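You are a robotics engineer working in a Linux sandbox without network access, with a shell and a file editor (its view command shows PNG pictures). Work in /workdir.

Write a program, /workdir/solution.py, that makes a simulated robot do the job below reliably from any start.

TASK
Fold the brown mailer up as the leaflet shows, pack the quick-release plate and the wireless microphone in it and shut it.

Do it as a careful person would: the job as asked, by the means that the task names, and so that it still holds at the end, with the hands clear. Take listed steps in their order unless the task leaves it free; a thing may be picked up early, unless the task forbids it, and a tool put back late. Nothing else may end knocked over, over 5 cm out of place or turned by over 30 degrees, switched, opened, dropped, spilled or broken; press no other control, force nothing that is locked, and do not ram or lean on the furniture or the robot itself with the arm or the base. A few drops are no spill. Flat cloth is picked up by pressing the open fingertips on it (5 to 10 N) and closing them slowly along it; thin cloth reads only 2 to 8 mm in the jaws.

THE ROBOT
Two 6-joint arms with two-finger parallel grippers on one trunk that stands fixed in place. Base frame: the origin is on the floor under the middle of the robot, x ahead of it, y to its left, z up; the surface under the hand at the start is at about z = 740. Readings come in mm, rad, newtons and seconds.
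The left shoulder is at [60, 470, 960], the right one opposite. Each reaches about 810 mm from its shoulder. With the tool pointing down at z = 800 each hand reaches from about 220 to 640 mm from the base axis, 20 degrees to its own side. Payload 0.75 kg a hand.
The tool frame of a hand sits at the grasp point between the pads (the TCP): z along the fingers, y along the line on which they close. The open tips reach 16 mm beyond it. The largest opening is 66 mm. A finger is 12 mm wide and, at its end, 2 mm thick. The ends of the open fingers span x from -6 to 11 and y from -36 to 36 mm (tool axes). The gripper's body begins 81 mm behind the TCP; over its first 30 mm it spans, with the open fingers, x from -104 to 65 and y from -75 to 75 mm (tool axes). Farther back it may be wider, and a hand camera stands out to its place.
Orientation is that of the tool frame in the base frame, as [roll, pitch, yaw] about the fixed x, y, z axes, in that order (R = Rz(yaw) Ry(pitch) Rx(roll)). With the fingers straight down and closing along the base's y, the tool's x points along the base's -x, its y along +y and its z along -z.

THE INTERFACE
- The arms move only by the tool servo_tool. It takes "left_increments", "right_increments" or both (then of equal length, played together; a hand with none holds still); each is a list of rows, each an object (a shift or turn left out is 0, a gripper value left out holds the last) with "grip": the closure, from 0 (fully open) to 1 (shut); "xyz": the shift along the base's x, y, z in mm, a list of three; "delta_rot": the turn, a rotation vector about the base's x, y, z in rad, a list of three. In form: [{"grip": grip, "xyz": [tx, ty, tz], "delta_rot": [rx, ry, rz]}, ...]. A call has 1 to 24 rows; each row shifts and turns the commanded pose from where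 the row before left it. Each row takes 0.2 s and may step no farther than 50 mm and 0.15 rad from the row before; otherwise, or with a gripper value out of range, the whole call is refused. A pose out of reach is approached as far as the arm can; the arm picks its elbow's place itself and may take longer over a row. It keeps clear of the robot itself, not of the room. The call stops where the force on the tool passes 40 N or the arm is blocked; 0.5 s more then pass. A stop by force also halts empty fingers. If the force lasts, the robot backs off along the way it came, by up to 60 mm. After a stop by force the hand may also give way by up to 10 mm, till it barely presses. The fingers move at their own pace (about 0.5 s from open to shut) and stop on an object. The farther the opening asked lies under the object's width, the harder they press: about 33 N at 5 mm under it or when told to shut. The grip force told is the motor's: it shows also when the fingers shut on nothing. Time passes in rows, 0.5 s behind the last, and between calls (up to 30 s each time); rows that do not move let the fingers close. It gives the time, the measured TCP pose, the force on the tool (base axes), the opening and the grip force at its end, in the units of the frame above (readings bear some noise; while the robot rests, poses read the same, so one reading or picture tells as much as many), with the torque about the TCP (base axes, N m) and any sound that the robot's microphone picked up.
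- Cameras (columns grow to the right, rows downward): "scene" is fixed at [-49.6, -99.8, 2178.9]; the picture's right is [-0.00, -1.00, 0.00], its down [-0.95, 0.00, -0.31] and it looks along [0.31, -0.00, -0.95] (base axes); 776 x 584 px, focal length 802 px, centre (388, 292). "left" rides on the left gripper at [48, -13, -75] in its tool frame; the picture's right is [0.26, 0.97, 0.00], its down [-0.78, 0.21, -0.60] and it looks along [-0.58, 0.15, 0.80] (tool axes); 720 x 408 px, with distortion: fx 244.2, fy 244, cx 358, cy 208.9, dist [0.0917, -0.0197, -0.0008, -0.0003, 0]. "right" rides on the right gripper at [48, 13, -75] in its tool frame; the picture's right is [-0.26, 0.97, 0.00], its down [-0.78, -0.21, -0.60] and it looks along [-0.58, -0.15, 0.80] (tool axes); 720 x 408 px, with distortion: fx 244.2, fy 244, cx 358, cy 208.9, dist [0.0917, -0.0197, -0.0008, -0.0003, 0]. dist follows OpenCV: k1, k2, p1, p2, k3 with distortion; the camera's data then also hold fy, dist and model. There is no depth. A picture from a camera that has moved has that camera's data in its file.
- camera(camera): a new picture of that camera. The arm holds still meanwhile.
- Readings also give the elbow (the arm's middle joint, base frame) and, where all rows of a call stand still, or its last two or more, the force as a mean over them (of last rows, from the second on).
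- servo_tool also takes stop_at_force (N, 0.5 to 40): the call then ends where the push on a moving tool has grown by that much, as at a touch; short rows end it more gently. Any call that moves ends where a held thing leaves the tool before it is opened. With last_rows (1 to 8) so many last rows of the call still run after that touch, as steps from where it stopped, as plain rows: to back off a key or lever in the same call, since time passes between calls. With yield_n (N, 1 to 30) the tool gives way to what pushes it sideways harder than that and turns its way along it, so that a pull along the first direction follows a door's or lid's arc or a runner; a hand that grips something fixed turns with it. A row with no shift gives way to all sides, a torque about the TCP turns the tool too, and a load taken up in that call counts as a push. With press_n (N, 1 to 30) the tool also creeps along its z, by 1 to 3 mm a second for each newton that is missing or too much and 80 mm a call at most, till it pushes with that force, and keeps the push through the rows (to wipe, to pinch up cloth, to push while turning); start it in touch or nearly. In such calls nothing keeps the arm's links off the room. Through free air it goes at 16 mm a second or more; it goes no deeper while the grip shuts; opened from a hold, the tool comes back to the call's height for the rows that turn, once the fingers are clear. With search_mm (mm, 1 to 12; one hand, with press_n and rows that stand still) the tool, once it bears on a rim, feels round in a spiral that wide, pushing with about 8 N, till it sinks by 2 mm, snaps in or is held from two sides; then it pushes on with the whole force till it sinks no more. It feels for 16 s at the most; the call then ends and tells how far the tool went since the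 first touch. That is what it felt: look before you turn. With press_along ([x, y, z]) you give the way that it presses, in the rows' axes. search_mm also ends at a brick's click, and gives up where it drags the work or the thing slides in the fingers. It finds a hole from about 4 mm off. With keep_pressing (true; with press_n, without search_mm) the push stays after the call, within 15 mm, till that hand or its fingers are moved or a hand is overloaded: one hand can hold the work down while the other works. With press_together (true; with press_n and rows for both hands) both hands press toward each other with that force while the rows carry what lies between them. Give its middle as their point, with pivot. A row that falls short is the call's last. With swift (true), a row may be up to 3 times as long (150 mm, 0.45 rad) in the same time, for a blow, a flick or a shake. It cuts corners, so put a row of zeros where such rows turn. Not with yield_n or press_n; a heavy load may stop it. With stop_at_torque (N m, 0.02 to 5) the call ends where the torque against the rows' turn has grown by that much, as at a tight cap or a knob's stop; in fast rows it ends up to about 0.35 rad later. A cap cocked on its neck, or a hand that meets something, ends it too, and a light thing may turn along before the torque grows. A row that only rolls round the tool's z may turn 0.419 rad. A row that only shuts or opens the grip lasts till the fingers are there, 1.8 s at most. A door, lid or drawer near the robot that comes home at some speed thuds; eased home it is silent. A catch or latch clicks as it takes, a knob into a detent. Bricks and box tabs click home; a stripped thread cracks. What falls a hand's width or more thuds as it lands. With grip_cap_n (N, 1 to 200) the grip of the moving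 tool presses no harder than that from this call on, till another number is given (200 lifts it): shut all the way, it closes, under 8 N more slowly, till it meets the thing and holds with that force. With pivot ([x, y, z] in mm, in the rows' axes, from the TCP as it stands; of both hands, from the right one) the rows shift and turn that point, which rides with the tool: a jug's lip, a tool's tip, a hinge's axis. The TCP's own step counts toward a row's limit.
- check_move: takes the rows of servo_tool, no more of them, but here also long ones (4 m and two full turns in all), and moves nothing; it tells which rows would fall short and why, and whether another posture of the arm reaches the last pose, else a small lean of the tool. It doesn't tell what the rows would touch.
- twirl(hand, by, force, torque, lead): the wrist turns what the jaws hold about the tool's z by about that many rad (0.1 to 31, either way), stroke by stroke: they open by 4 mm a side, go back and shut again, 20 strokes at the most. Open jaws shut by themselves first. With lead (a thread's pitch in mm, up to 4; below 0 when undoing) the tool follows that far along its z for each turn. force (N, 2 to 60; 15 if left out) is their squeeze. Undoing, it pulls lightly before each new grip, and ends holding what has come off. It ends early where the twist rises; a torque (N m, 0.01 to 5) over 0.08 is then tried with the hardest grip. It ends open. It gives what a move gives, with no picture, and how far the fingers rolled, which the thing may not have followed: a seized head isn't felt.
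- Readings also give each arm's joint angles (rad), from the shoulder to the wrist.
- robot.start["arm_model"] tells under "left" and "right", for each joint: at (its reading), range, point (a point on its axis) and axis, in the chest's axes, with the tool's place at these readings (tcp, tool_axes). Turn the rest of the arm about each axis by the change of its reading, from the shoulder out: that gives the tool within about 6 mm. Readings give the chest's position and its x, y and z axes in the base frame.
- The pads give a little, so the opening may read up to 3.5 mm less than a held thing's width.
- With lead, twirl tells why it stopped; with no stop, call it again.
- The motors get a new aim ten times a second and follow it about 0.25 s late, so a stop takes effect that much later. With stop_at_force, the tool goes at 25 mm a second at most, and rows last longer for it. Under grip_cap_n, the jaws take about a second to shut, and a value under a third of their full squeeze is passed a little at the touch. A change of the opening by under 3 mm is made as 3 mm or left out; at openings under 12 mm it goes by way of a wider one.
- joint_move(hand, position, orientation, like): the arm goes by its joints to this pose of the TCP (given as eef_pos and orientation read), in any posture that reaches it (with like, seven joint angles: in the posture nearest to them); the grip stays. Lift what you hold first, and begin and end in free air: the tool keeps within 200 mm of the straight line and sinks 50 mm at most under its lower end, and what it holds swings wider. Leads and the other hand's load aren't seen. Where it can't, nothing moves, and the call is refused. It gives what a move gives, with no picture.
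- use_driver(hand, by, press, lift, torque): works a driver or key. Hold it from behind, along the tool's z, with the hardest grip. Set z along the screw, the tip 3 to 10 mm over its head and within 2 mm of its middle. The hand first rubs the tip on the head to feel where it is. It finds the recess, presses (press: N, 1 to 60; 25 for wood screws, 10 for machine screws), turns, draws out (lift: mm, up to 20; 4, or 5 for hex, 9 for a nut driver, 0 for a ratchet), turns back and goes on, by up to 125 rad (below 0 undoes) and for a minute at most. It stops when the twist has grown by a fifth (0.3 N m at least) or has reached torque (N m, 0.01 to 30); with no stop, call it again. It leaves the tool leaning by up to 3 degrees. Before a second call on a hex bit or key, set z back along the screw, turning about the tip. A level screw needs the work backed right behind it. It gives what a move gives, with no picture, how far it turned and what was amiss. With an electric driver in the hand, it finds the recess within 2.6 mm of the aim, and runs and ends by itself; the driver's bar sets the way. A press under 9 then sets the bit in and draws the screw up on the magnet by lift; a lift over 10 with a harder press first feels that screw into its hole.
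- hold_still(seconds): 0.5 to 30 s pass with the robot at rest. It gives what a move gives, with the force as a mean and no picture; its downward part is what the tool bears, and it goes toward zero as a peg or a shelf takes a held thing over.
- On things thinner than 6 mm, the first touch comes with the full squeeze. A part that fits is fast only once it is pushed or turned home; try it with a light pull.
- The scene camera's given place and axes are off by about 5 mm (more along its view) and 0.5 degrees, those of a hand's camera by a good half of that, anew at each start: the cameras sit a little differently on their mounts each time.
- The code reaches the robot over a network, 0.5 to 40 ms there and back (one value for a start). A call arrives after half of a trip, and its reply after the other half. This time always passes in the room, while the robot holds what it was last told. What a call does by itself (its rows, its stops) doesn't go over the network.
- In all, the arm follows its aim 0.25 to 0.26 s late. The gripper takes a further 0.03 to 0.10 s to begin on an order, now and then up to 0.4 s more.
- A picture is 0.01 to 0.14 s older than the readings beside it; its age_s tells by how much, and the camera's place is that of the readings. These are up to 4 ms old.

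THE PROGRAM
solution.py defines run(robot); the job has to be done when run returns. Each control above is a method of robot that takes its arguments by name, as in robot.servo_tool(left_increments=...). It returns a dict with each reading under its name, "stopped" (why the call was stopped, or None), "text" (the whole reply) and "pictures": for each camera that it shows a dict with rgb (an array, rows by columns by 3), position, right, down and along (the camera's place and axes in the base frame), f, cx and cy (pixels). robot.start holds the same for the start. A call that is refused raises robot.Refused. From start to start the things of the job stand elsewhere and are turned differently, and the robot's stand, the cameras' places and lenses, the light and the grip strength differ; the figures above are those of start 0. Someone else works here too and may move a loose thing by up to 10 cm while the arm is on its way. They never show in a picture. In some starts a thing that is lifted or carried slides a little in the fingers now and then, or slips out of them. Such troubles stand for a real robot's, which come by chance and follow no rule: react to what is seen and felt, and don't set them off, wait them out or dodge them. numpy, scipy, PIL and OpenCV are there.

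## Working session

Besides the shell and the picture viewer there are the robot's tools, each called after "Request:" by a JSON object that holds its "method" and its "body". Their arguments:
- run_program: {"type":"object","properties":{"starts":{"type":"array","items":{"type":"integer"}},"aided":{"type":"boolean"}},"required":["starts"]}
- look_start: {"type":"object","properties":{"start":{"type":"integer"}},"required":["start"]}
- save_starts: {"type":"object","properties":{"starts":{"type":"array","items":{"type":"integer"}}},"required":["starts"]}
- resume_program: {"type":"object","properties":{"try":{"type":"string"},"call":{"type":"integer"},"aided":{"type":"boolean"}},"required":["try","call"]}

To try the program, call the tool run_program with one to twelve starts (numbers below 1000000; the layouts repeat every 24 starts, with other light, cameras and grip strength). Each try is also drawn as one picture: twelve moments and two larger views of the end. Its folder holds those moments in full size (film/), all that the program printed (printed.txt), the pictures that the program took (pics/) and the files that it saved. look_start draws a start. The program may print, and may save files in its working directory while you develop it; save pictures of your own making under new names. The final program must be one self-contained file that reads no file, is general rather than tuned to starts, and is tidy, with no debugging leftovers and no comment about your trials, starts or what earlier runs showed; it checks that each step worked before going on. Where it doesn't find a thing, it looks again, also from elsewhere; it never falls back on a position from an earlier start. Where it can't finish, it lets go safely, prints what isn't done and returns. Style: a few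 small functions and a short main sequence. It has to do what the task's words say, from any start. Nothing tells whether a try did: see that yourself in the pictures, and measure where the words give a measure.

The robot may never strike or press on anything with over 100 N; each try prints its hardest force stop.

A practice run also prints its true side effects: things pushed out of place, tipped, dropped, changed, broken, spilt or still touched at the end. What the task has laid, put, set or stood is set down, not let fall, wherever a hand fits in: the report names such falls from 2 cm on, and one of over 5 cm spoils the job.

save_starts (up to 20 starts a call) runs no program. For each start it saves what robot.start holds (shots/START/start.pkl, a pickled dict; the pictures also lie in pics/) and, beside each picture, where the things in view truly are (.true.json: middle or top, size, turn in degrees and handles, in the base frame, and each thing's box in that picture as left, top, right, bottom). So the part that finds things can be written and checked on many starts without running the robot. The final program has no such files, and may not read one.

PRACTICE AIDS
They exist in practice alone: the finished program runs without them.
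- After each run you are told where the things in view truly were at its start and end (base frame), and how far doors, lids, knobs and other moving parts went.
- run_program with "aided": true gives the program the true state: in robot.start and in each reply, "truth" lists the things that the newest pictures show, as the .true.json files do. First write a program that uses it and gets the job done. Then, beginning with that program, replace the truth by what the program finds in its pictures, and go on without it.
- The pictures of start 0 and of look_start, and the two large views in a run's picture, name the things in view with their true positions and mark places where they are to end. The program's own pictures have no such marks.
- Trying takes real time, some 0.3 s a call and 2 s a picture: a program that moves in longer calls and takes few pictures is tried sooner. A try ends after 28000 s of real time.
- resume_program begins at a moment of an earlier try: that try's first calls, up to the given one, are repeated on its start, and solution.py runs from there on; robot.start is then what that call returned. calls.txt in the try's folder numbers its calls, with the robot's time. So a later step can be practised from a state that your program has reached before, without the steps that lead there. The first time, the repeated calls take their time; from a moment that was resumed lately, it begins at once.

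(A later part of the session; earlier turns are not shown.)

```bash
cd /workdir; cat src/c_*.py src/d_*.py
```

```text
# ---------------------------------------------------------------- things

Panel = namedtuple("Panel", "parent hinge axis outline")
Aim = namedtuple("Aim", "tip axes gap finger push", defaults=(0, 0, NONE))


def mirrored(half):
    return half + [(-u, v) for u, v in half[::-1] if u]


def slab(width, length):
    return {"base": Panel(None, NONE, X, mirrored([(width / 2, length / 2), (width / 2, -length / 2)]))}


def mailer_panels():
    """The flat blank, with u to the right and v toward the lid. Outlines run clockwise."""
    panels = slab(196.4, 123)
    panels["front"] = Panel("base", -61.5 * Y, -X, mirrored([(95, -61.5), (95, -124.3), (10, -124.3), (7, -117.2), (0, -114.3)]))
    panels["back"] = Panel("base", 61.5 * Y, X, mirrored([(95, 124.5), (95, 61.5)]))
    panels["lid"] = Panel("back", 124.5 * Y, X, mirrored([(87.3, 244.3), (87.3, 124.5)]))
    panels["tuck"] = Panel("lid", 244.3 * Y, X, mirrored([(61, 301.7), (69, 300), (75.5, 295.5), (79.8, 289), (81.3, 281), (81.3, 244.3)]))
    ear = [(95, 124), (128, 120), (151.5, 106), (151.5, 68), (148.5, 65.3), (95, 65.3)]
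    wing = [(87.3, 237.3), (140.2, 219), (140.2, 176), (130, 161.5), (120.5, 150), (108.5, 137), (98, 130), (87.3, 127)]
    inner = [(168, 59), (228, 55), (228, 45), (231, 43), (231, 23), (228, 21)]
    for side, out in (("left ", -1), ("right ", 1)):
        for name, parent, outline in (
                ("front ear", "front", [(u, -v) for u, v in ear[::-1]]), ("back ear", "back", ear), ("wing", "lid", wing),
                ("outer", "base", [(98.2, 63.5), (161.3, 63.5), (161.3, -63.5), (98.2, -63.5)]),
                ("top", side + "outer", [(161.3, 59), (168, 59), (168, -59), (161.3, -59)]),
                ("inner", side + "top", inner + [(u, -v) for u, v in inner[::-1]])):
            panels[side + name] = Panel(parent, out * outline[0][0] * X, -out * Y, [(out * u, v) for u, v in outline[::out]])
    return panels


def edge_samples(outline, spacing=6):
    """Points along an outline, each with the direction of its edge."""
    corners = np.c_[outline, np.zeros(len(outline))]
    for a, b in zip(corners, np.roll(corners, -1, axis=0)):
        length = np.linalg.norm(b - a)
        count = int(max(1, (length - 4) / spacing)) * (length > 7)
        for k in range(count):
            yield a + unit(b - a) * (2 + (length - 4) * (k + 0.5) / count), unit(b - a)


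def card_contrast(step):
    return step @ [0.83, 0.67, -1.25]


def blue_contrast(step):
    return step @ [-0.5, 0, 0.5]


def dark_contrast(step):
    return step @ [-0.2, -0.2, -0.2]


class Thing:
    """Flat panels hinged to each other, and where and how they are believed to lie.

    `contrast` tells how much a step in log colour, from outside to inside, looks like the thing's outline.
    `marks` are the outlines of pale patches printed on its top, `plains` those of plain patches beside them.
    """

    def __init__(self, name, panels, thickness, contrast, marks=(), plains=()):
        self.name, self.panels, self.thickness, self.contrast = name, panels, thickness, contrast
        self.marks, self.plains, self.pose, self.misses = marks, plains, np.zeros(3), []
        self.folds = dict.fromkeys(panels, 0.0)
        samples = [(k, *sample) for k, panel in enumerate(panels.values()) for sample in edge_samples(panel.outline)]
        samples += [(0, point + Z * thickness / 2, -along) for mark in marks for point, along in edge_samples(mark)]
        self.owners, self.samples, self.tangents = map(np.array, zip(*samples))
        self.printed = self.samples[:, 2] > 0
        self.chart = np.full((640, 640), -1, np.int16)
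        for k, panel in enumerate(panels.values()):
            cv2.fillPoly(self.chart, [np.int32(16 * (np.array(panel.outline) + 320))], k, shift=4)

    def frames(self):
        """For each panel, the turn and the shift that take it from the flat to where it is."""
        frames = {None: (rotation(self.pose[2] * Z), np.r_[self.pose[:2], TABLE + self.thickness / 2])}
        for name, panel in self.panels.items():
            axes, origin = frames[panel.parent]
            folded = axes @ turn(panel.axis, self.folds[name])
            frames[name] = folded, origin + (axes - folded) @ panel.hinge
        return tuple(map(np.array, zip(*list(frames.values())[1:])))

    def points(self):
        axes, origins = self.frames()
        return np.einsum("nij,nj->ni", axes[self.owners], self.samples) + origins[self.owners]

    def first_hits(self, eye, points):
        """Which panel (or -1) the rays from the eye through the points meet first, and how far beyond the points."""
        axes, origins = self.frames()
        starts, rays = np.einsum("ki,kij->kj", eye - origins, axes)[:, None], unit(points - eye) @ axes
        depths = -starts[..., 2] / (rays[..., 2] + 1e-9)
        u, v, _ = np.clip(starts + depths[..., None] * rays + 320.5, 0, 639).astype(int).transpose(2, 0, 1)
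        depths[(self.chart[v, u] != np.arange(len(axes))[:, None]) | (depths < 0)] = np.inf
        nearest = depths.min(axis=0)
        return np.where(np.isinf(nearest), -1, depths.argmin(axis=0)), nearest - np.linalg.norm(points - eye, axis=1)

    def edges(self, eye):
        """The samples that lie on edges seen from the eye: their numbers, places and directions, and which are outline."""
        (axes, origins), points = self.frames(), self.points()
        normals = axes[self.owners, :, 2]
        tangents = np.einsum("nij,nj->ni", axes[self.owners], self.tangents)
        outward, rays = np.cross(normals, tangents), unit(points - eye)
        facing = np.sum(rays * normals, axis=1, keepdims=True)
        across = unit(np.cross(rays, tangents)) * np.sign(facing)
        rims = points + normals * (np.sign(np.sum(across * normals, axis=1)) * ~self.printed)[:, None] * self.thickness / 2
        behind, depth = self.first_hits(eye, rims + 2 * across)
        parallel, apart = (np.abs(np.sum(axes[behind, :, 2] * v, axis=1)) for v in (normals, points - origins[behind]))
        flush = (behind >= 0) & (parallel > 0.96) & (apart < 8)
        seen = (self.first_hits(eye, points - 2 * outward)[0] == self.owners) & (depth > -6) & ~flush & (np.abs(facing[:, 0]) > 0.1)
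        seen |= self.printed
        return np.flatnonzero(seen), rims[seen], tangents[seen], across[seen], ((behind < 0) | self.printed)[seen]

    def paths(self, hands, *aims, pose=None):
        """Turns aims for the right fingertips, in the thing's frame, into paths. The left hand mirrors them."""
        x, y, yaw = self.pose if pose is None else pose

        def reach(aim, side):
            frame = rotation(yaw * Z) * [-side, 1, 1]
            place = aim.tip - aim.axes @ [4, aim.finger * aim.gap / 2, 16]
            return Pose(frame @ place + [x, y, TABLE], frame @ aim.axes * [1, -side, 1], aim.gap, frame @ aim.push)
        return {hand: [reach(aim, SIDE[hand]) for aim in aims] for hand in HANDS if hand in hands}


def make_things():
    marks = [mirrored([(17, -14.5), (17, -19.5)]), mirrored([(16, 21), (16, 9)])]
    plains = [mirrored([(20, 4), (20, -9)]), *([(u - 3, 24), (u + 3, 24), (u + 3, -24), (u - 3, -24)] for u in (-26, 26))]
    return (Thing("the mailer", mailer_panels(), 3, card_contrast),
            {"left": Thing("the quick-release plate", slab(50, 90), 17, blue_contrast),
             "right": Thing("the microphone", slab(46, 50), 18, dark_contrast, marks, plains)})


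# ---------------------------------------------------------------- seeing

FINGERS = ([(0, 105), (295, 125), (300, 170), (190, 385), (150, 408), (0, 408)],
           [(425, 165), (460, 160), (600, 245), (720, 262), (720, 408), (465, 408)])
GRIPPER = [(0, 0, 0, 15), (0, 35, -10, 25), (0, -35, -10, 25), (0, 40, -50, 35), (0, -40, -50, 35), (0, 50, -90, 35),
           (0, -50, -90, 35), (45, 0, -85, 28), (0, 0, -125, 50), (-80, 0, -125, 42), (0, 0, -175, 42)]

PLATFORM = 180, 830
CELL = 2.5
GRID = np.stack(np.meshgrid(np.arange(20, 860, CELL), np.arange(-650, 650, CELL)), axis=-1)

Edges = namedtuple("Edges", "numbers pixels normals strength")


class Post:
    """The fixed camera and its calibrated errors."""

    sizes = np.array([6, 6, 12, 0.01, 0.01, 0.01])

    def __init__(self, picture):
        self.place, self.axes, self.errors = picture["position"], camera_axes(picture), np.zeros(6)

    def camera_pose(self, _, errors):
        return self.place + self.axes @ errors[:3], self.axes @ rotation(errors[3:])


def arm_balls(arm, q):
    """Balls (x, y, z, radius) that cover an arm."""
    points, (place, axes), gripper = arm.forward(q)[2], arm.tool_pose(q), np.array(GRIPPER, float)
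    links = np.r_[np.linspace(points[1], points[2], 8), np.linspace(points[2], points[4], 8)]
    return np.r_[np.c_[links, np.full(len(links), 48)], np.c_[gripper[:, :3] @ axes.T + place, gripper[:, 3]]]


class View:
    """A picture, where its camera truly is and what the robot hides in it. Hand pictures need open jaws."""

    def __init__(self, rig, camera):
        self.picture = picture = rig.robot.camera(camera=camera)["pictures"][camera]
        smooth = cv2.GaussianBlur(picture["rgb"].astype(np.float32), (0, 0), 0.7)
        self.colour = 0.9 * np.log(smooth + 12) - 0.3 * np.log(272 - smooth)
        self.hidden = np.pad(np.zeros(np.subtract(self.colour.shape[:2], 6), np.uint8), 3, constant_values=1)
        self.balls = np.concatenate([arm_balls(arm, arm.q) for hand, arm in rig.arms.items() if hand != camera])
        self.mount, self.q, self.nudge = rig.arms.get(camera, rig.post), None, np.zeros(6)
        if camera in HANDS:
            tool = camera_axes(picture) @ self.mount.lens[1].T
            self.q = self.mount.inverse(picture["position"] - tool @ self.mount.lens[0], tool, self.mount.q)[0]
            for outline in FINGERS:
                cv2.fillPoly(self.hidden, [np.int32([(360 + SIDE[camera] * (x - 360), y) for x, y in outline])], 1)
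        self.reset()

    def reset(self):
        self.calibrated, self.nudge[:] = self.mount.camera_pose(self.q, self.mount.errors), 0

    def pose(self):
        return self.calibrated[0] + self.nudge[:3], rotation(self.nudge[3:]) @ self.calibrated[1]

    def project(self, points):
        (eye, axes), lens = self.pose(), self.picture
        local = (points - eye) @ axes
        x, y = (local[:, :2] / np.maximum(local[:, 2], 0.4 * np.linalg.norm(local, axis=1))[:, None]).T
        k1, k2, p1, p2, k3 = lens.get("dist", np.zeros(5))
        r = x * x + y * y
        gain = 1 + r * (k1 + r * (k2 + r * k3))
        x, y = x * gain + 2 * p1 * x * y + p2 * (r + 2 * x * x), y * gain + p1 * (r + 2 * y * y) + 2 * p2 * x * y
        return np.c_[lens["cx"] + lens["f"] * x, lens["cy"] + lens.get("fy", lens["f"]) * y]

    def shows(self, points):
        """Which points lie in the picture with no part of the robot before them."""
        eye, axes = self.pose()
        rays, centres = unit(points - eye), self.balls[:, :3] - eye
        along = np.clip(rays @ centres.T, 0, np.linalg.norm(points - eye, axis=1)[:, None])
        clear = np.sum(centres ** 2, axis=1) - 2 * along * (rays @ centres.T) + along ** 2 > self.balls[:, 3] ** 2
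        past_platform = blend(points[:, 0], eye[0], (PLATFORM[1] - points[:, 2]) / (eye[2] - points[:, 2])) > PLATFORM[0]
        return clear.all(axis=1) & past_platform & (rays @ axes[:, 2] > 0.45) & ~self.hides(self.project(points))

    def hides(self, pixels):
        x, y = np.clip(pixels + 0.5, 0, np.subtract(self.hidden.shape[::-1], 1)).astype(int).T
        return self.hidden[y, x].T > 0

    def read(self, pixels):
        return cv2.remap(self.colour, pixels.astype(np.float32), None, cv2.INTER_LINEAR, borderMode=cv2.BORDER_REPLICATE)

    def edges(self, thing, reach):
        """How much the picture looks like the thing's edges, each half pixel up to `reach` from where they should be."""
        numbers, rims, tangents, across, outline = thing.edges(self.pose()[0])
        shown = self.shows(rims) if len(rims) else np.zeros(0, bool)
        if not shown.any():
            return Edges(numbers[shown], np.zeros((0, 2)), np.zeros((0, 2)), np.zeros((0, 4 * reach + 1)))
        pixels = self.project(rims[shown])
        along = unit(self.project((rims + tangents)[shown]) - pixels)
        normals = along[:, ::-1] * [1, -1]
        normals *= np.sign(np.sum((self.project((rims + across)[shown]) - pixels) * normals, axis=1))[:, None]
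        line = pixels[:, None] + normals[:, None] * np.arange(-reach - 3, reach + 3.1, 0.5)[:, None]
        colours = sum(self.read(line + k * along[:, None]) for k in (-1, 0, 1)) / 3
        steps = -8 * gaussian_filter1d(colours, 2, axis=1, order=1)
        strength = np.where(outline[shown, None], thing.contrast(steps), 0.6 * np.abs(steps[..., 1]))
        strength[cv2.dilate(np.uint8(self.hides(line)), np.ones((1, 7))) > 0] = 0
        return Edges(numbers[shown], pixels, normals, np.clip(strength[:, 6:-6], 0, None))


def edge_system(views, thing, knobs, reach):
    """The edge strengths of all views, and how many pixels each edge moves when a knob is turned by its size."""
    edges = [view.edges(thing, reach) for view in views]

    def positions():
        points = thing.points()
        return np.concatenate([np.sum(view.project(points[e.numbers]) * e.normals, axis=1) for view, e in zip(views, edges)])
    before, columns = positions(), []
    for values, key, size in knobs:
        values[key] += size / 100
        columns.append(100 * (positions() - before))
        values[key] -= size / 100
    return np.concatenate([e.strength for e in edges]), np.array(columns).T


def turn_knobs(knobs, amounts):
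    for (values, key, size), amount in zip(knobs, amounts):
        values[key] += size * amount
    return amounts


def search(views, thing, knobs, reach=45):
    """Turns the knobs, by up to a few of their sizes, to where the most edges fall on the model's."""
    strength, motion = edge_system(views, thing, knobs, reach)
    if not len(strength):
        return np.zeros(len(knobs))
    strength = np.pad(np.minimum(cv2.dilate(strength, np.ones((1, 7))), 0.25), ((0, 0), (1, 1)))
    random = np.random.default_rng(0)
    tries = 0.7 * random.normal(size=(3000, len(knobs)))
    for _ in range(8):
        columns = np.clip(np.rint(2 * (tries @ motion.T + reach)) + 1, 0, 4 * reach + 2).astype(int)
        scores = strength[np.arange(len(motion)), columns].sum(axis=1) - 0.15 * np.sum(tries ** 2, axis=1)
        best = tries[np.argsort(-scores)[:60]]
        a, b, c = best[random.integers(60, size=(3, 1200))]
        tries = np.r_[best, a + (b - c) / 2 + 0.02 * random.normal(size=a.shape)]
    return turn_knobs(knobs, best[0])


def refine(views, thing, knobs, turned=0):
    """Settles the knobs on the nearest edges. Returns each sample's support (0 to 1) and the information on the knobs."""
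    turned = turned + np.zeros(len(knobs))
    for spread in (4, 3, 2, 1.5, 1.2, 1):
        reach = int(3 * spread)
        strength, motion = edge_system(views, thing, knobs, reach)
        offsets = np.linspace(-reach, reach, 4 * reach + 1)[1:-1]
        before, middle, after = strength[:, :-2], strength[:, 1:-1], strength[:, 2:]
        merit = ((middle >= before) & (middle > after)) * np.minimum(middle, 0.3) * np.exp(-(offsets / spread) ** 2 / 4.5)
        peak = np.arange(len(merit)), merit.argmax(axis=1)
        misses = offsets[peak[1]] + np.clip((before - after) / (before - 2 * middle + after - 1e-9), -1, 1)[peak] / 4
        weights = (merit[peak] > 0) * np.clip((middle[peak] - 0.04) / 0.12, 0, 1) / (1 + (misses / spread) ** 2) ** 2
        information = motion.T @ (motion * weights[:, None]) + np.eye(len(knobs))
        turned += turn_knobs(knobs, np.linalg.solve(information, motion.T @ (weights * misses) - turned))
    return weights, information


def from_above(views, height):
    """Each picture laid onto the grid at a height over the table, and which of the grid's points it shows."""
    points = np.c_[GRID.reshape(-1, 2), np.full(GRID.size // 2, TABLE + height)]
    for view in views:
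        shown = view.shows(points) & (unit(points - view.pose()[0])[:, 2] < -0.35)
        yield view.read(view.project(points).reshape(GRID.shape)), cv2.erode(np.uint8(shown).reshape(GRID.shape[:2]), disc(5))


def disc(radius):
    return cv2.getStructuringElement(cv2.MORPH_ELLIPSE, (2 * round(radius / CELL) + 1,) * 2)


def outline_scores(views, thing, tolerance, yaws):
    """How well the outline of a flat thing shows, for each yaw and each point of the grid."""
    maps, cover = np.zeros((16, *GRID.shape[:2]), np.float32), 1
    for colour, shown in from_above(views, thing.thickness / 2):
        by_y, by_x = np.gradient(cv2.GaussianBlur(colour, (0, 0), 0.8), CELL, axis=(0, 1))
        for k in range(16):
            strength = thing.contrast(-9 * (cos(22.5 * k) * by_x + sin(22.5 * k) * by_y))
            maps[k] += cv2.dilate(np.float32(shown * np.clip(strength, 0, 0.25)), disc(tolerance)) * shown
        cover += shown
    thing.pose[:] = 0
    _, rims, _, across, outline = thing.edges(1e5 * Z)
    rims, facings = rims[outline][::2, :2] / CELL, np.degrees(np.arctan2(across[:, 1], across[:, 0]))[outline][::2]
    margin = int(np.linalg.norm(rims, axis=1).max()) + 1
    maps = np.pad(maps / cover, ((0, 0), (margin, margin), (margin, margin)))
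    for yaw in yaws:
        corners = margin + np.rint(rims @ turn(Z, yaw)[:2, :2].T).astype(int)
        yield sum(maps[round((facing + yaw) / 22.5) % 16, j:j + cover.shape[0], i:i + cover.shape[1]]
                  for (i, j), facing in zip(corners, facings))


def print_scores(views, thing, yaws):
    """How well the pale marks on a thing's top stand out, for each yaw and each point of the grid."""
    pale, cover = 0, 1
    for colour, shown in from_above(views, thing.thickness):
        pale += shown * np.minimum(cv2.morphologyEx(colour.mean(axis=2), cv2.MORPH_TOPHAT, disc(9)), 0.25)
        cover += shown

    def mean(patch, yaw):
        inside = cv2.fillPoly(np.zeros((41, 41), np.float32), [np.int32(16 * (20 + patch @ turn(Z, yaw)[:2, :2].T / CELL))], 1, shift=4)
        return cv2.filter2D(pale / cover, -1, inside / inside.sum())
    for yaw in yaws:
        plain = np.max([mean(patch, yaw) for patch in thing.plains], axis=0)
        yield np.sqrt(np.prod([np.maximum(mean(mark, yaw) - plain, 0) for mark in thing.marks], axis=0))


def places(views, thing, tolerance, count):
    """The best scores of a flat thing anywhere on the table, each with its pose."""
    yaws = np.linspace(-180, 180, max(36, int(np.abs(thing.samples).max() / 3)), endpoint=False)
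    scores = np.array(list(outline_scores(views, thing, tolerance, yaws)))
    if thing.marks:
        scores *= 0.02 + np.array(list(print_scores(views, thing, yaws)))
    for _ in range(count):
        k, j, i = np.unravel_index(scores.argmax(), scores.shape)
        yield scores[k, j, i], np.r_[GRID[j, i], np.radians(yaws[k])]
        scores[:, np.linalg.norm(GRID - GRID[j, i], axis=2) < 50] = 0


def sightings(views, blank, doubt):
    """Where each camera is by its own picture of the flat blank, and the weights of that finding."""
    sizes = doubt * np.repeat([15, 0.05], 3)
    for view in views:
        knobs = [(view.nudge, k, size) for k, size in enumerate(sizes)]
        support, information = refine([view], blank, knobs, search([view], blank, knobs))
        if support.sum() > max(25, 0.35 * len(support)):
            spread = np.linalg.inv(information) * np.outer(sizes, sizes) + np.diag(np.repeat([0.4, 0.0015], 3) ** 2)
            yield view, *view.pose(), np.linalg.cholesky(np.linalg.inv(spread)).T


def calibrate(rig, views, blank):
    """Finds the errors of arms and cameras, and the blank's place, that explain all pictures together."""
    mounts = [*rig.arms.values(), rig.post]
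    sizes = np.concatenate([mount.sizes for mount in mounts] + [(50, 50, 0.2)])
    cuts = np.cumsum([len(mount.sizes) for mount in mounts])
    x = before = np.concatenate([mount.errors for mount in mounts] + [NONE]) / sizes
    prior = block_diag(np.eye(cuts[-1]) if rig.certainty is None else rig.certainty, np.eye(3))

    def misfits(x):
        *errors, moved = np.split(x * sizes, cuts)
        back, centre = rotation(-moved[2] * Z), np.r_[blank.pose[:2], TABLE]
        yield prior @ (x - before)
        for view, place, axes, weight in found:
            p, r = view.mount.camera_pose(view.q, errors[mounts.index(view.mount)])
            miss = weight @ np.r_[back @ (p - centre - moved * [1, 1, 0]) + centre - place, turn_between(axes, back @ r)]
            yield miss * np.sqrt(np.log1p(miss @ miss / 24) / (miss @ miss / 24 + 1e-12))
    for doubt in (1, 0.3):
        found = list(sightings(views, blank, doubt))
        result = least_squares(lambda x: np.concatenate(list(misfits(x))), x, method="lm", ftol=1e-4)
        *errors, moved = np.split(result.x * sizes, cuts)
        blank.pose += moved
        x = np.r_[result.x[:-3], NONE]
        for mount, part in zip(mounts, errors):
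            mount.errors = part
        for view in views:
            view.reset()
    for arm in rig.arms.values():
        arm.rise = 0.0
        arm.rest_at(arm.q, arm.goal.gap, arm.way)
    rig.certainty = np.linalg.cholesky(np.linalg.inv(np.linalg.inv(result.jac.T @ result.jac)[:-3, :-3])).T
    return [sighting[0] for sighting, miss in zip(found, result.fun[len(x):].reshape(-1, 6)) if miss @ miss < 16]


def pose_knobs(thing, shift, spin):
    return [(thing.pose, k, size) for k, size in enumerate((shift, shift, spin))]


def share(weights):
    return weights.sum() / (len(weights) + 10)


def fit(views, thing, shift, spin, others=()):
    """Moves a thing onto its edges near where it is believed to lie. Returns the share of them that show."""
    knobs = pose_knobs(thing, shift, spin)
    search(views, thing, knobs, 30)
    return share(refine(views, thing, pose_knobs(thing, shift / 2, spin / 2) + list(others))[0])


def locate(views, item, avoid):
    """Finds an item anywhere on the table but at the places to avoid."""
    fits = [(0, *item.pose)]
    for score, item.pose[:] in list(places(views, item, 6, 3 + len(avoid))):
        if all(np.linalg.norm((item.pose - place)[:2]) > 45 for place in avoid):
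            fits.append((score * fit(views, item, 10, 0.15), *item.pose))
    item.pose[:] = max(fits)[1:]


def agreement(view, thing):
    """The share of the thing's edges that one picture shows about where they should be."""
    strength = view.edges(thing, 3).strength
    return np.sum(strength.max(axis=1) > 0.08) / (len(strength) + 3)


def support(views, thing):
    """The evidence for the thing as it is believed to lie: edges that show count for it, missing ones against."""
    strength = np.concatenate([view.edges(thing, 2).strength for view in views]) * np.exp(-np.linspace(-1, 1, 9) ** 2 / 2)
    return np.sum(np.clip(strength.max(axis=1) / 0.16, 0, 1) - 0.4)


def scan(views, box, name, angles):
    """Sets one fold to the angle that the pictures support best."""
    scores = []
    for angle in angles:
        box.folds[name] = angle
        scores.append(support(views, box))
    box.folds[name] = angles[np.argmax(scores)]


def track(views, box, changed):
    """Follows the mailer's place and folds. The changed folds are looked for over their whole range."""
    folds = [(box.folds, name, 3) for name in box.panels if name != "base" and "top" not in name]
    if fit(views, box, 12, 0.05, folds) < 0.3:
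        box.pose[:] = max((fit(views, box, 12, 0.05), *box.pose) for box.pose[:] in [box.pose.copy(), *(pose for _, pose in places(views, box, 12, 2))])[1:]
    for name in changed:
        scan(views, box, name, np.arange(0, 121, 2.0))
    nudges = [(view.nudge, k, size) for view in views for k, size in enumerate(np.repeat([0.7, 0.002], 3))]
    return share(refine(views, box, pose_knobs(box, 5, 0.02) + folds + nudges)[0])
```

```bash
cd /workdir; sed -n 1,360p src/e_*.py
```

```text
# ---------------------------------------------------------------- looking about

SURVEY = [(1.0, 0.1, 1.7, 0.0, 1.8, -0.4), (0.3, 0.0, 1.6, -0.3, 1.5, -1.6), (0.6, 0.3, 1.6, -0.5, 1.1, -0.8),
          (0.5, -0.3, 1.9, 0.4, 1.6, 0.1), (0.8, 0.0, 1.8, -0.3, 1.7, 0.6), (0.2, 0.5, 1.2, 0.4, 1.2, 1.6)]
CLOSE_UPS = [(0.9, 0.7, 1.2, -0.1, 1.4, -0.7), (1.2, 0.8, 1.4, -1.6, 1.1, -1.9), (0.8, 0.3, 2.0, 0.7, 0.3, 0.3),
             (0.4, -0.5, 2.4, 1.3, 0.4, 0.1), (0.2, 0.4, 2.3, 2.0, 1.6, -0.3), (0.1, 0.2, 2.5, 1.9, 1.3, 0.8),
             (1.1, 0.8, 1.0, 0.1, 1.1, 2.4), (0.6, 1.0, 0.8, 0.9, 1.3, 1.9)]
LOOKS = [(0.4, 0.0, 2.1, 1.0, 1.0, -0.6), (0.6, 0.5, 1.1, 0.3, 1.7, -1.3)]
STANDBY = (0.4, 0.0, 2.2, 0.0, 1.0, 0.4)


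def tour(rig, postures):
    """Pictures from each hand in each of the postures, and one from the fixed camera."""
    views = []
    for hand in HANDS:
        for q in postures:
            rig.swing(hand, np.array(q))
            views.append(View(rig, hand))
        rig.swing(hand, np.array(STANDBY))
    return views + [View(rig, "scene")]


def survey(rig, box, items):
    """Finds the blank, calibrates the robot on it and finds the items."""
    rig.rest()
    views = []
    for postures in (SURVEY, LOOKS):
        views += tour(rig, postures)
        _, box.pose[:] = next(places(views, box, 12, 1))
        if len(calibrate(rig, views, box)) >= 6:
            locate(views, items["left"], [])
            locate(views, items["right"], [items["left"].pose])
            return
    raise Snag("the flat mailer is not to be seen")


def look(rig, box, angles, shapes=({},)):
    """Brings the model of the mailer up to date, its other folds as in the shape that fits best.

    Returns by how much the folds fall short of the angles expected.
    """
    views, pose, folds = [], box.pose.copy(), box.folds
    for postures in (LOOKS, SURVEY):
        views += tour(rig, postures)
        findings = []
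        for shape in shapes:
            box.pose[:], box.folds = pose, {**folds, **angles, **shape}
            if track(views, box, angles) > 0.25:
                findings.append((support(views, box), box.pose.copy(), box.folds))
        if findings:
            _, box.pose[:], box.folds = max(findings, key=lambda finding: finding[0])
            return max((angle - box.folds[name] for name, angle in angles.items()), default=0)
    raise Snag("the mailer is not to be seen")


def attempt(rig, action, *arguments):
    """Runs an action and backs off if it snags. Tells whether it ran to its end."""
    try:
        action(rig, *arguments)
    except Snag as snag:
        print("Backing off:", snag)
        rig.withdraw()
        return False
    return True


def fold(rig, box, action, angles):
    """Repeats an action until a look shows the folds at their angles."""
    for _ in range(3):
        attempt(rig, action, box)
        if look(rig, box, angles) < 10:
            return
    raise Snag("the card does not stay folded")


# ---------------------------------------------------------------- sliding the blank

UPRIGHT = tool_axes(-Z, -X)
SPOTS = {"back": np.array([320, 0, -np.pi / 2]), "front": np.array([432, 0, -np.pi / 2])}
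TURNING_SPOT = np.array([390, 30])
FOLDING_X, SHUTTING_X = 395, 378


def other(hand):
    return HANDS[hand == "left"]


def leaning(inward, nod=0):
    return turn(Y, inward) @ turn(X, nod) @ UPRIGHT


def backed(aim, distance):
    return aim._replace(tip=aim.tip - distance * aim.axes[:, 2])


def placed(pose, point):
    return pose[:2] + rotation(pose[2] * Z)[:2, :2] @ point


def drag(rig, box, goal):
    """Presses a fingertip of each hand on the flat card, and slides and turns the mailer in one stroke."""
    spin = wrap(goal[2] - box.pose[2])

    def fingers(z, shifted, turned):
        middle = blend(placed(box.pose, spot), placed(goal, spot), shifted)
        return box.paths(HANDS, Aim((130, 0, z), leaning(6)), pose=(*middle, spin * (turned - 0.5) - np.pi / 2))

    def awkwardness(spot):
        stance = np.array([*placed(box.pose, spot), -spin / 2 - np.pi / 2])
        tips = np.array([(*placed(stance, point), TABLE) for point in product((-142, -118, 118, 142), (-12, 12))])
        return np.linalg.norm(stance[:2] - (350, 0)) + 500 * np.any(np.abs(box.first_hits(1e4 * Z, tips)[1]) > 8)
    spot = min(product(range(-80, 81, 10), range(-30, -20 if box.folds["back"] > 20 else 90, 10)), key=awkwardness)
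    way = [fingers(3, *progress) for progress in [(0, 0)] + [(1.08, t) for t in np.linspace(0, 1.1, 5)]]
    rig.enter({hand: fingers(70, 0, 0)[hand] + way[-1][hand] for hand in HANDS})
    rig.touch({hand: fingers(25, 0, 0)[hand] + way[0][hand] for hand in HANDS})
    paths = {hand: [way[0][hand][0]._replace(push=-10 * Z)] for hand in HANDS}
    for hand, (a, b) in product(HANDS, zip(way, way[1:])):
        shift = b[hand][0].place - a[hand][0].place
        push = 5.5 * shift / max(10, np.linalg.norm(shift)) - 10 * Z
        paths[hand] += [a[hand][0]._replace(push=push), b[hand][0]._replace(push=push)]
    rig.move({hand: paths[hand] + way[-1][hand] + fingers(70, 1.08, 1.1)[hand] for hand in HANDS}, step=9)
    rig.rest()
    box.pose[:] = goal


def square(rig, box, goal, slack=1):
    """Drags the mailer into place. A large turn is made in parts, on a spot with room for it."""
    for _ in range(12):
        spin = wrap(goal[2] - box.pose[2])
        if np.all(np.abs([*(box.pose - goal)[:2], spin]) < slack * np.array([7, 6, 0.035])):
            return
        yaw = box.pose[2] + spin / (1 + abs(spin) // 0.87)
        attempt(rig, drag, box, goal if abs(spin) < 0.87 else np.r_[placed(np.r_[TURNING_SPOT, yaw], (0, -55)), yaw])
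        look(rig, box, {})
    raise Snag("the mailer does not slide into place")


def line_up(rig, box):
    """Lays the blank straight before the robot and calibrates the arms on it in their working postures."""
    square(rig, box, SPOTS["back"])
    calibrate(rig, tour(rig, LOOKS + CLOSE_UPS), box)


# ---------------------------------------------------------------- walls and ears

WALLS = {"front": -1, "back": 1}


def both_sides(name, angle):
    return {f"{hand} {name}": angle for hand in HANDS}


def pry(rig, box, hinge, edge, v, angle):
    """Squeezes two opposite flat flaps by their edges, lifts them and bends them up."""
    def at(u, z, lean=2):
        return Aim((u, v, z), leaning(lean))

    def arc(angle, wider=0):
        radius = edge - hinge - np.interp(angle, (10, 40), (8, 10)) + wider
        return at(hinge + radius * cos(angle), 1.5 + radius * sin(angle), 2 + 0.4 * angle)
    rig.enter(box.paths(HANDS, at(edge + 25, 90), arc(angle)))
    rig.touch(box.paths(HANDS, at(edge + 12, 25), at(edge + 10, 0)))
    rig.move(box.paths(HANDS, at(edge + 10, -1), at(edge - 4, -0.5)), step=4)
    rig.move(box.paths(HANDS, *map(arc, np.linspace(6, angle, 8))), step=8)
    rig.move(box.paths(HANDS, arc(0.6 * angle, 14), arc(0.3 * angle, 32), at(edge + 35, 40), at(edge + 35, 100)))
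    rig.rest()


def pry_ears(rig, box, wall):
    pry(rig, box, 95, 151.5, 88 * WALLS[wall], 50)


def pry_inner_walls(rig, box):
    pry(rig, box, 168, 228, 0, 60)


def on_ear(wall, wall_angle, ear_angle, up, along):
    """A point on the right ear of a wall, and the directions up the wall, along the ear and out of its face."""
    side = WALLS[wall]
    upward, inward = cos(wall_angle) * side * Y + sin(wall_angle) * Z, cos(wall_angle) * Z - sin(wall_angle) * side * Y
    lengthwise, face = cos(ear_angle) * X + sin(ear_angle) * inward, sin(ear_angle) * X - cos(ear_angle) * inward
    return np.array([95, 61.5 * side, 1.5]) + up * upward + along * lengthwise, upward, lengthwise, face


def bend_ears(rig, box, wall):
    """Slips a finger under each lifted ear of a wall, pinches the ears and bends them up."""
    def pinch(angle, gap=0):
        tip, _, lengthwise, face = on_ear(wall, 0, angle, 24, 34)
        return Aim(tip, tool_axes(-lengthwise, -face), gap)
    around = pinch(43, 50)
    before = around._replace(tip=around.tip + (25, 0, 3))
    rig.enter(box.paths(HANDS, backed(before, 60), around, pinch(90)))
    rig.move(box.paths(HANDS, before, around), step=8)
    rig.pinch(box.paths(HANDS, pinch(43)))
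    rig.move(box.paths(HANDS, *map(pinch, (56, 72, 90, 90, 70, 52)), pinch(46, 30), backed(pinch(46, 30), 70)))
    rig.rest()


def roll_wall(rig, box, wall):
    """Pinches both raised ears, rolls their wall far enough over for it to stay up and draws the mailer home by them."""
    def pinch(angle, ear, press=0, gap=0):
        tip, upward, lengthwise, face = on_ear(wall, angle, ear, 26, 20)
        slant = np.interp(angle, (22, 60), (22, 30))
        return Aim(tip, tool_axes(-cos(slant) * lengthwise - sin(slant) * upward, -WALLS[wall] * face), gap, 0, -press * Z)
    first = pinch(22, 42)
    near, around = (first._replace(tip=on_ear(wall, 0, ear, 26, 20)[0], gap=34) for ear in (48, 52))
    bend = [pinch(angle, ear, 3) for angle, ear in ((35, 34), (48, 24), (60, 15), (75, 7.5), (90, 0), (105, -5), (120, -10), (130, -14), (140, -17))]
    back = [pinch(angle, ear, 2) for angle, ear in ((125, -12), (110, -6), (95, 0), (80, 0), (68, 0))]
    rig.enter(box.paths(HANDS, backed(near, 90), first, *bend))
    rig.move(box.paths(HANDS, backed(near, 45), around))
    rig.pinch(box.paths(HANDS, first))
    rig.move(box.paths(HANDS, *bend))
    rig.move(box.paths(HANDS, *back))
    box.pose[0] = min(box.pose[0], FOLDING_X)
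    rig.move(box.paths(HANDS, pinch(68, 0, 1), pinch(68, 0, gap=30), backed(pinch(68, 0, gap=30), 70)))
    rig.rest()


def raise_wall(rig, box, wall):
    """Bends up the ears of a wall to serve as handles, and raises the wall by them."""
    ears = partial(both_sides, wall + " ear")
    stages = ((33, roll_wall, {wall: 65, **ears(0)}), (11, bend_ears, ears(43)), (-90, pry_ears, ears(22)))
    for slack in (1, 2, 2, 2) * 2:
        square(rig, box, SPOTS[wall], slack)
        action, angles = next(stage for least, *stage in stages if min(box.folds[ear] for ear in ears(0)) > least)
        attempt(rig, action, box, wall)
        look(rig, box, angles)
        if box.folds[wall] > 45:
            return
    raise Snag("the wall does not stay up")


def on_floor(u, z, press=0):
    return Aim((u, 0, z), turn(Y, 18) @ tool_axes(-Z, Y), JAWS, 0, -press * Z)


def hold_floor(rig, box, hand, u):
    rig.enter(box.paths(hand, on_floor(u, 110), on_floor(u, 3)))
    rig.move(box.paths(hand, on_floor(u, 20), on_floor(u, 3), on_floor(u, 3, 18)), step=16)


def free_floor(rig, box, hand, u):
    rig.move(box.paths(hand, on_floor(u, 3), on_floor(u, 130)), step=25)
    rig.rest(hand)


def fold_ears(rig, box, hand):
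    """Pushes the two ears of one side in, well past square, while the other hand holds the floor down."""
    def at(wall, angle, push=0, along=44, up=28, off=8):
        tip, _, _, face = on_ear(wall, box.folds[wall], angle, up, along)
        heading = -20 if wall == "back" else np.interp(angle, (20, 110, 150), (-6, 0, 12))
        behind = cos(heading) * X + sin(heading) * Y + 1.1 * Z
        return Aim(tip + off * face, tool_axes(-behind, np.cross(Z, behind)), 0, 0, -push * face)
    hold_floor(rig, box, other(hand), -8)
    rig.enter(box.paths(hand, at("front", 0, along=90, up=70, off=20), *(at(wall, angle) for wall in WALLS for angle in (0, 170))))
    approaches = {"front": [at("front", 0, along=70, up=40, off=27)],
                  "back": [at("back", 0, along=100, up=50, off=-40), at("back", 0, along=82, up=35, off=27)]}
    for wall, approach in approaches.items():
        rig.move(box.paths(hand, *approach, at(wall, 0, off=27)), step=25)
        rig.move(box.paths(hand, *(at(wall, angle, 2.5, up=np.interp(angle, (90, 150), (28, 10))) for angle in range(10, 171, 20))))
        rig.move(box.paths(hand, *(at(wall, angle, up=10) for angle in (145, 120, 100, 80)),
                           at(wall, 76, up=14, off=20), at(wall, 72, off=45)), step=16)
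    rig.move(box.paths(hand, at("back", 70, off=60), at("back", 70, up=90, off=120)), step=25)
    rig.rest(hand)
    free_floor(rig, box, other(hand), -8)


# ---------------------------------------------------------------- side walls

TURNING_DOWN = (67, 45, 0, 36, 7, 260), (68, 32, 0, 34, 4), (69, 21, 0, 33, 2)


def on_side(u, z, lean, gap=0, push=0, way=270, v=-3):
    """The inner fingertip at the right side wall, pushing along a direction in the plane of u and z."""
    axes = leaning(lean, np.interp(lean, (0, 12, 25, 45), (26, 23, 8, 0)))
    return Aim((u, v, z), axes, gap, 1, push * (cos(way) * X + sin(way) * Z))


def on_rim(z, gap=0, press=0, lean=-3, u=95):
    return Aim((u, -6, z), leaning(lean, 26), gap, 0, -press * Z)


def on_crest(z, press=0):
    """The shut fingertips with their blunt edge across the rolled wall."""
    return Aim((95, -3, z), turn(Z, 20) @ turn(X, 26) @ tool_axes(-Z, Y), 0, 0, -press * Z)


def under(outer, inner, along, push=0, off=3):
    """The fingertips under the inner wall of a side with these folds, so far along from the top strip."""
    slope = outer + inner
    u = 98.2 + 69.8 * cos(outer) + along * cos(slope) + off * sin(slope)
    z = 1.5 + 69.8 * sin(outer) + along * sin(slope) - off * cos(slope)
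    return on_side(u, z, 45, 0, push, slope + 90, -6)


def raise_side(rig, box, hand):
    """Gets a fingertip under the lifted inner wall and pushes the whole side upright."""
    up = [(0, 35, 46, 1, 8), (10, 48, 42, 3, 4), (25, 50, 38, 3), (45, 50, 36, 3), (65, 52, 34, 3), (80, 54, 33, 4), (90, 55, 32, 6)]
    rig.enter(box.paths(hand, under(0, 40, 110, off=30), under(0, 27, 60, off=20), under(*up[-1]), on_side(67, 45, 0), on_rim(15), on_crest(68)))
    rig.move(box.paths(hand, under(0, 21, 80, off=16), under(0, 21, 60, off=14), under(0, 21, 48, off=11)), step=16)
    rig.move(box.paths(hand, *starmap(under, up)), step=8)


def on_ears(u, z, gap, press=0):
    axes = tool_axes(-cos(24) * X - sin(24) * Z, -Y)
    return Aim(np.array([u, 1 + gap / 16, z]) - axes @ [10, 0, -21], axes, gap, 0, -press * Z)


def clamp_ears(rig, box, hand):
    """Presses the ears of one side down with the open jaws, which stands the front and back walls up."""
    rig.enter(box.paths(hand, on_ears(130, 120, JAWS), on_ears(100, 66, JAWS), on_ears(96, 52, 0)))
    rig.move(box.paths(hand, on_ears(100, 80, JAWS), on_ears(100, 66, JAWS), on_ears(100, 65, JAWS, 8)))
    rig.move(box.paths(hand, on_ears(98, 59, 40, 11), on_ears(96, 52, 14, 14), on_ears(96, 51, 8, 14)), squeeze=5.3)


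def free_ears(rig, box, hand):
    rig.move(box.paths(hand, on_ears(96, 56, 8), on_ears(100, 85, 8), on_ears(130, 130, 8)), step=16)
    rig.rest(hand)


def roll_over(rig, box, hand):
    """Sets the finger close to the top strip, so that both of its creases give, and rolls the inner wall over."""
    def go(*stages, aim=on_side, **pace):
        rig.move(box.paths(hand, *starmap(aim, stages)), **pace)
    go((75, 40, 33), (55, 30, 33), (35, 24, 33), (35, 24, 9), aim=under)
    go((47, 24, 9), (60, 26, 9, 2), (75, 29, 9, 3), (90, 33, 9, 4), aim=under, step=6)
    go((94, 79, 15, 0, 4, 205), (94, 79, 15, 44, 4, 205), step=6, squeeze=4)
    go((90, 77, 15, 44, 15, 215), (85, 73, 12, 44, 22, 226), step=2.5)
    go((80, 68, 8, 44, 18, 232), (72, 58, 4, 40, 11, 245), *TURNING_DOWN, step=5)


def roll_again(rig, box, hand):
    """Sweeps a rolled side that has sprung open upright with the outer finger, and turns it down with the inner one."""
    def behind(outer, lean, gap=JAWS, push=0, off=2):
        tip, inward = (98.2 + 48 * cos(outer) + off, -3, 48 * sin(outer)), cos(outer) * Z - sin(outer) * X
        return Aim(tip, leaning(lean, 27 - lean / 2.5), gap, -1, push * inward)
    outer = min(box.folds[hand + " outer"], 85)
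    way = [behind(outer, 50, off=12), behind(outer, 50), behind(90, 35, push=5), behind(90, 20, 50, 5), behind(90, 5, 40)]
    way += starmap(on_side, TURNING_DOWN)
    rig.enter(box.paths(hand, behind(outer, 50, off=55), *way, on_rim(15), on_crest(68)))
    rig.move(box.paths(hand, *way), step=6)


def close_side(rig, box, hand):
    """Pinches the rolled wall shut, in several bites if its tabs drag on the floor."""
    for z in (20, 15, 15, 15):
        rig.move(box.paths(hand, on_side(80, z, 0, 21), on_rim(z, 10), *[on_rim(z)] * 3), step=5, squeeze=4)
        if 6 < rig.width(hand) < 14:
            return
    raise Snag("the side has not rolled over")


def clicked(rig):
    return rig.heard.count("click") >= 2


def seat_tabs(rig, box, hand):
    """Draws the tabs of the rolled wall into their slots, and presses on its top unless both have clicked."""
```

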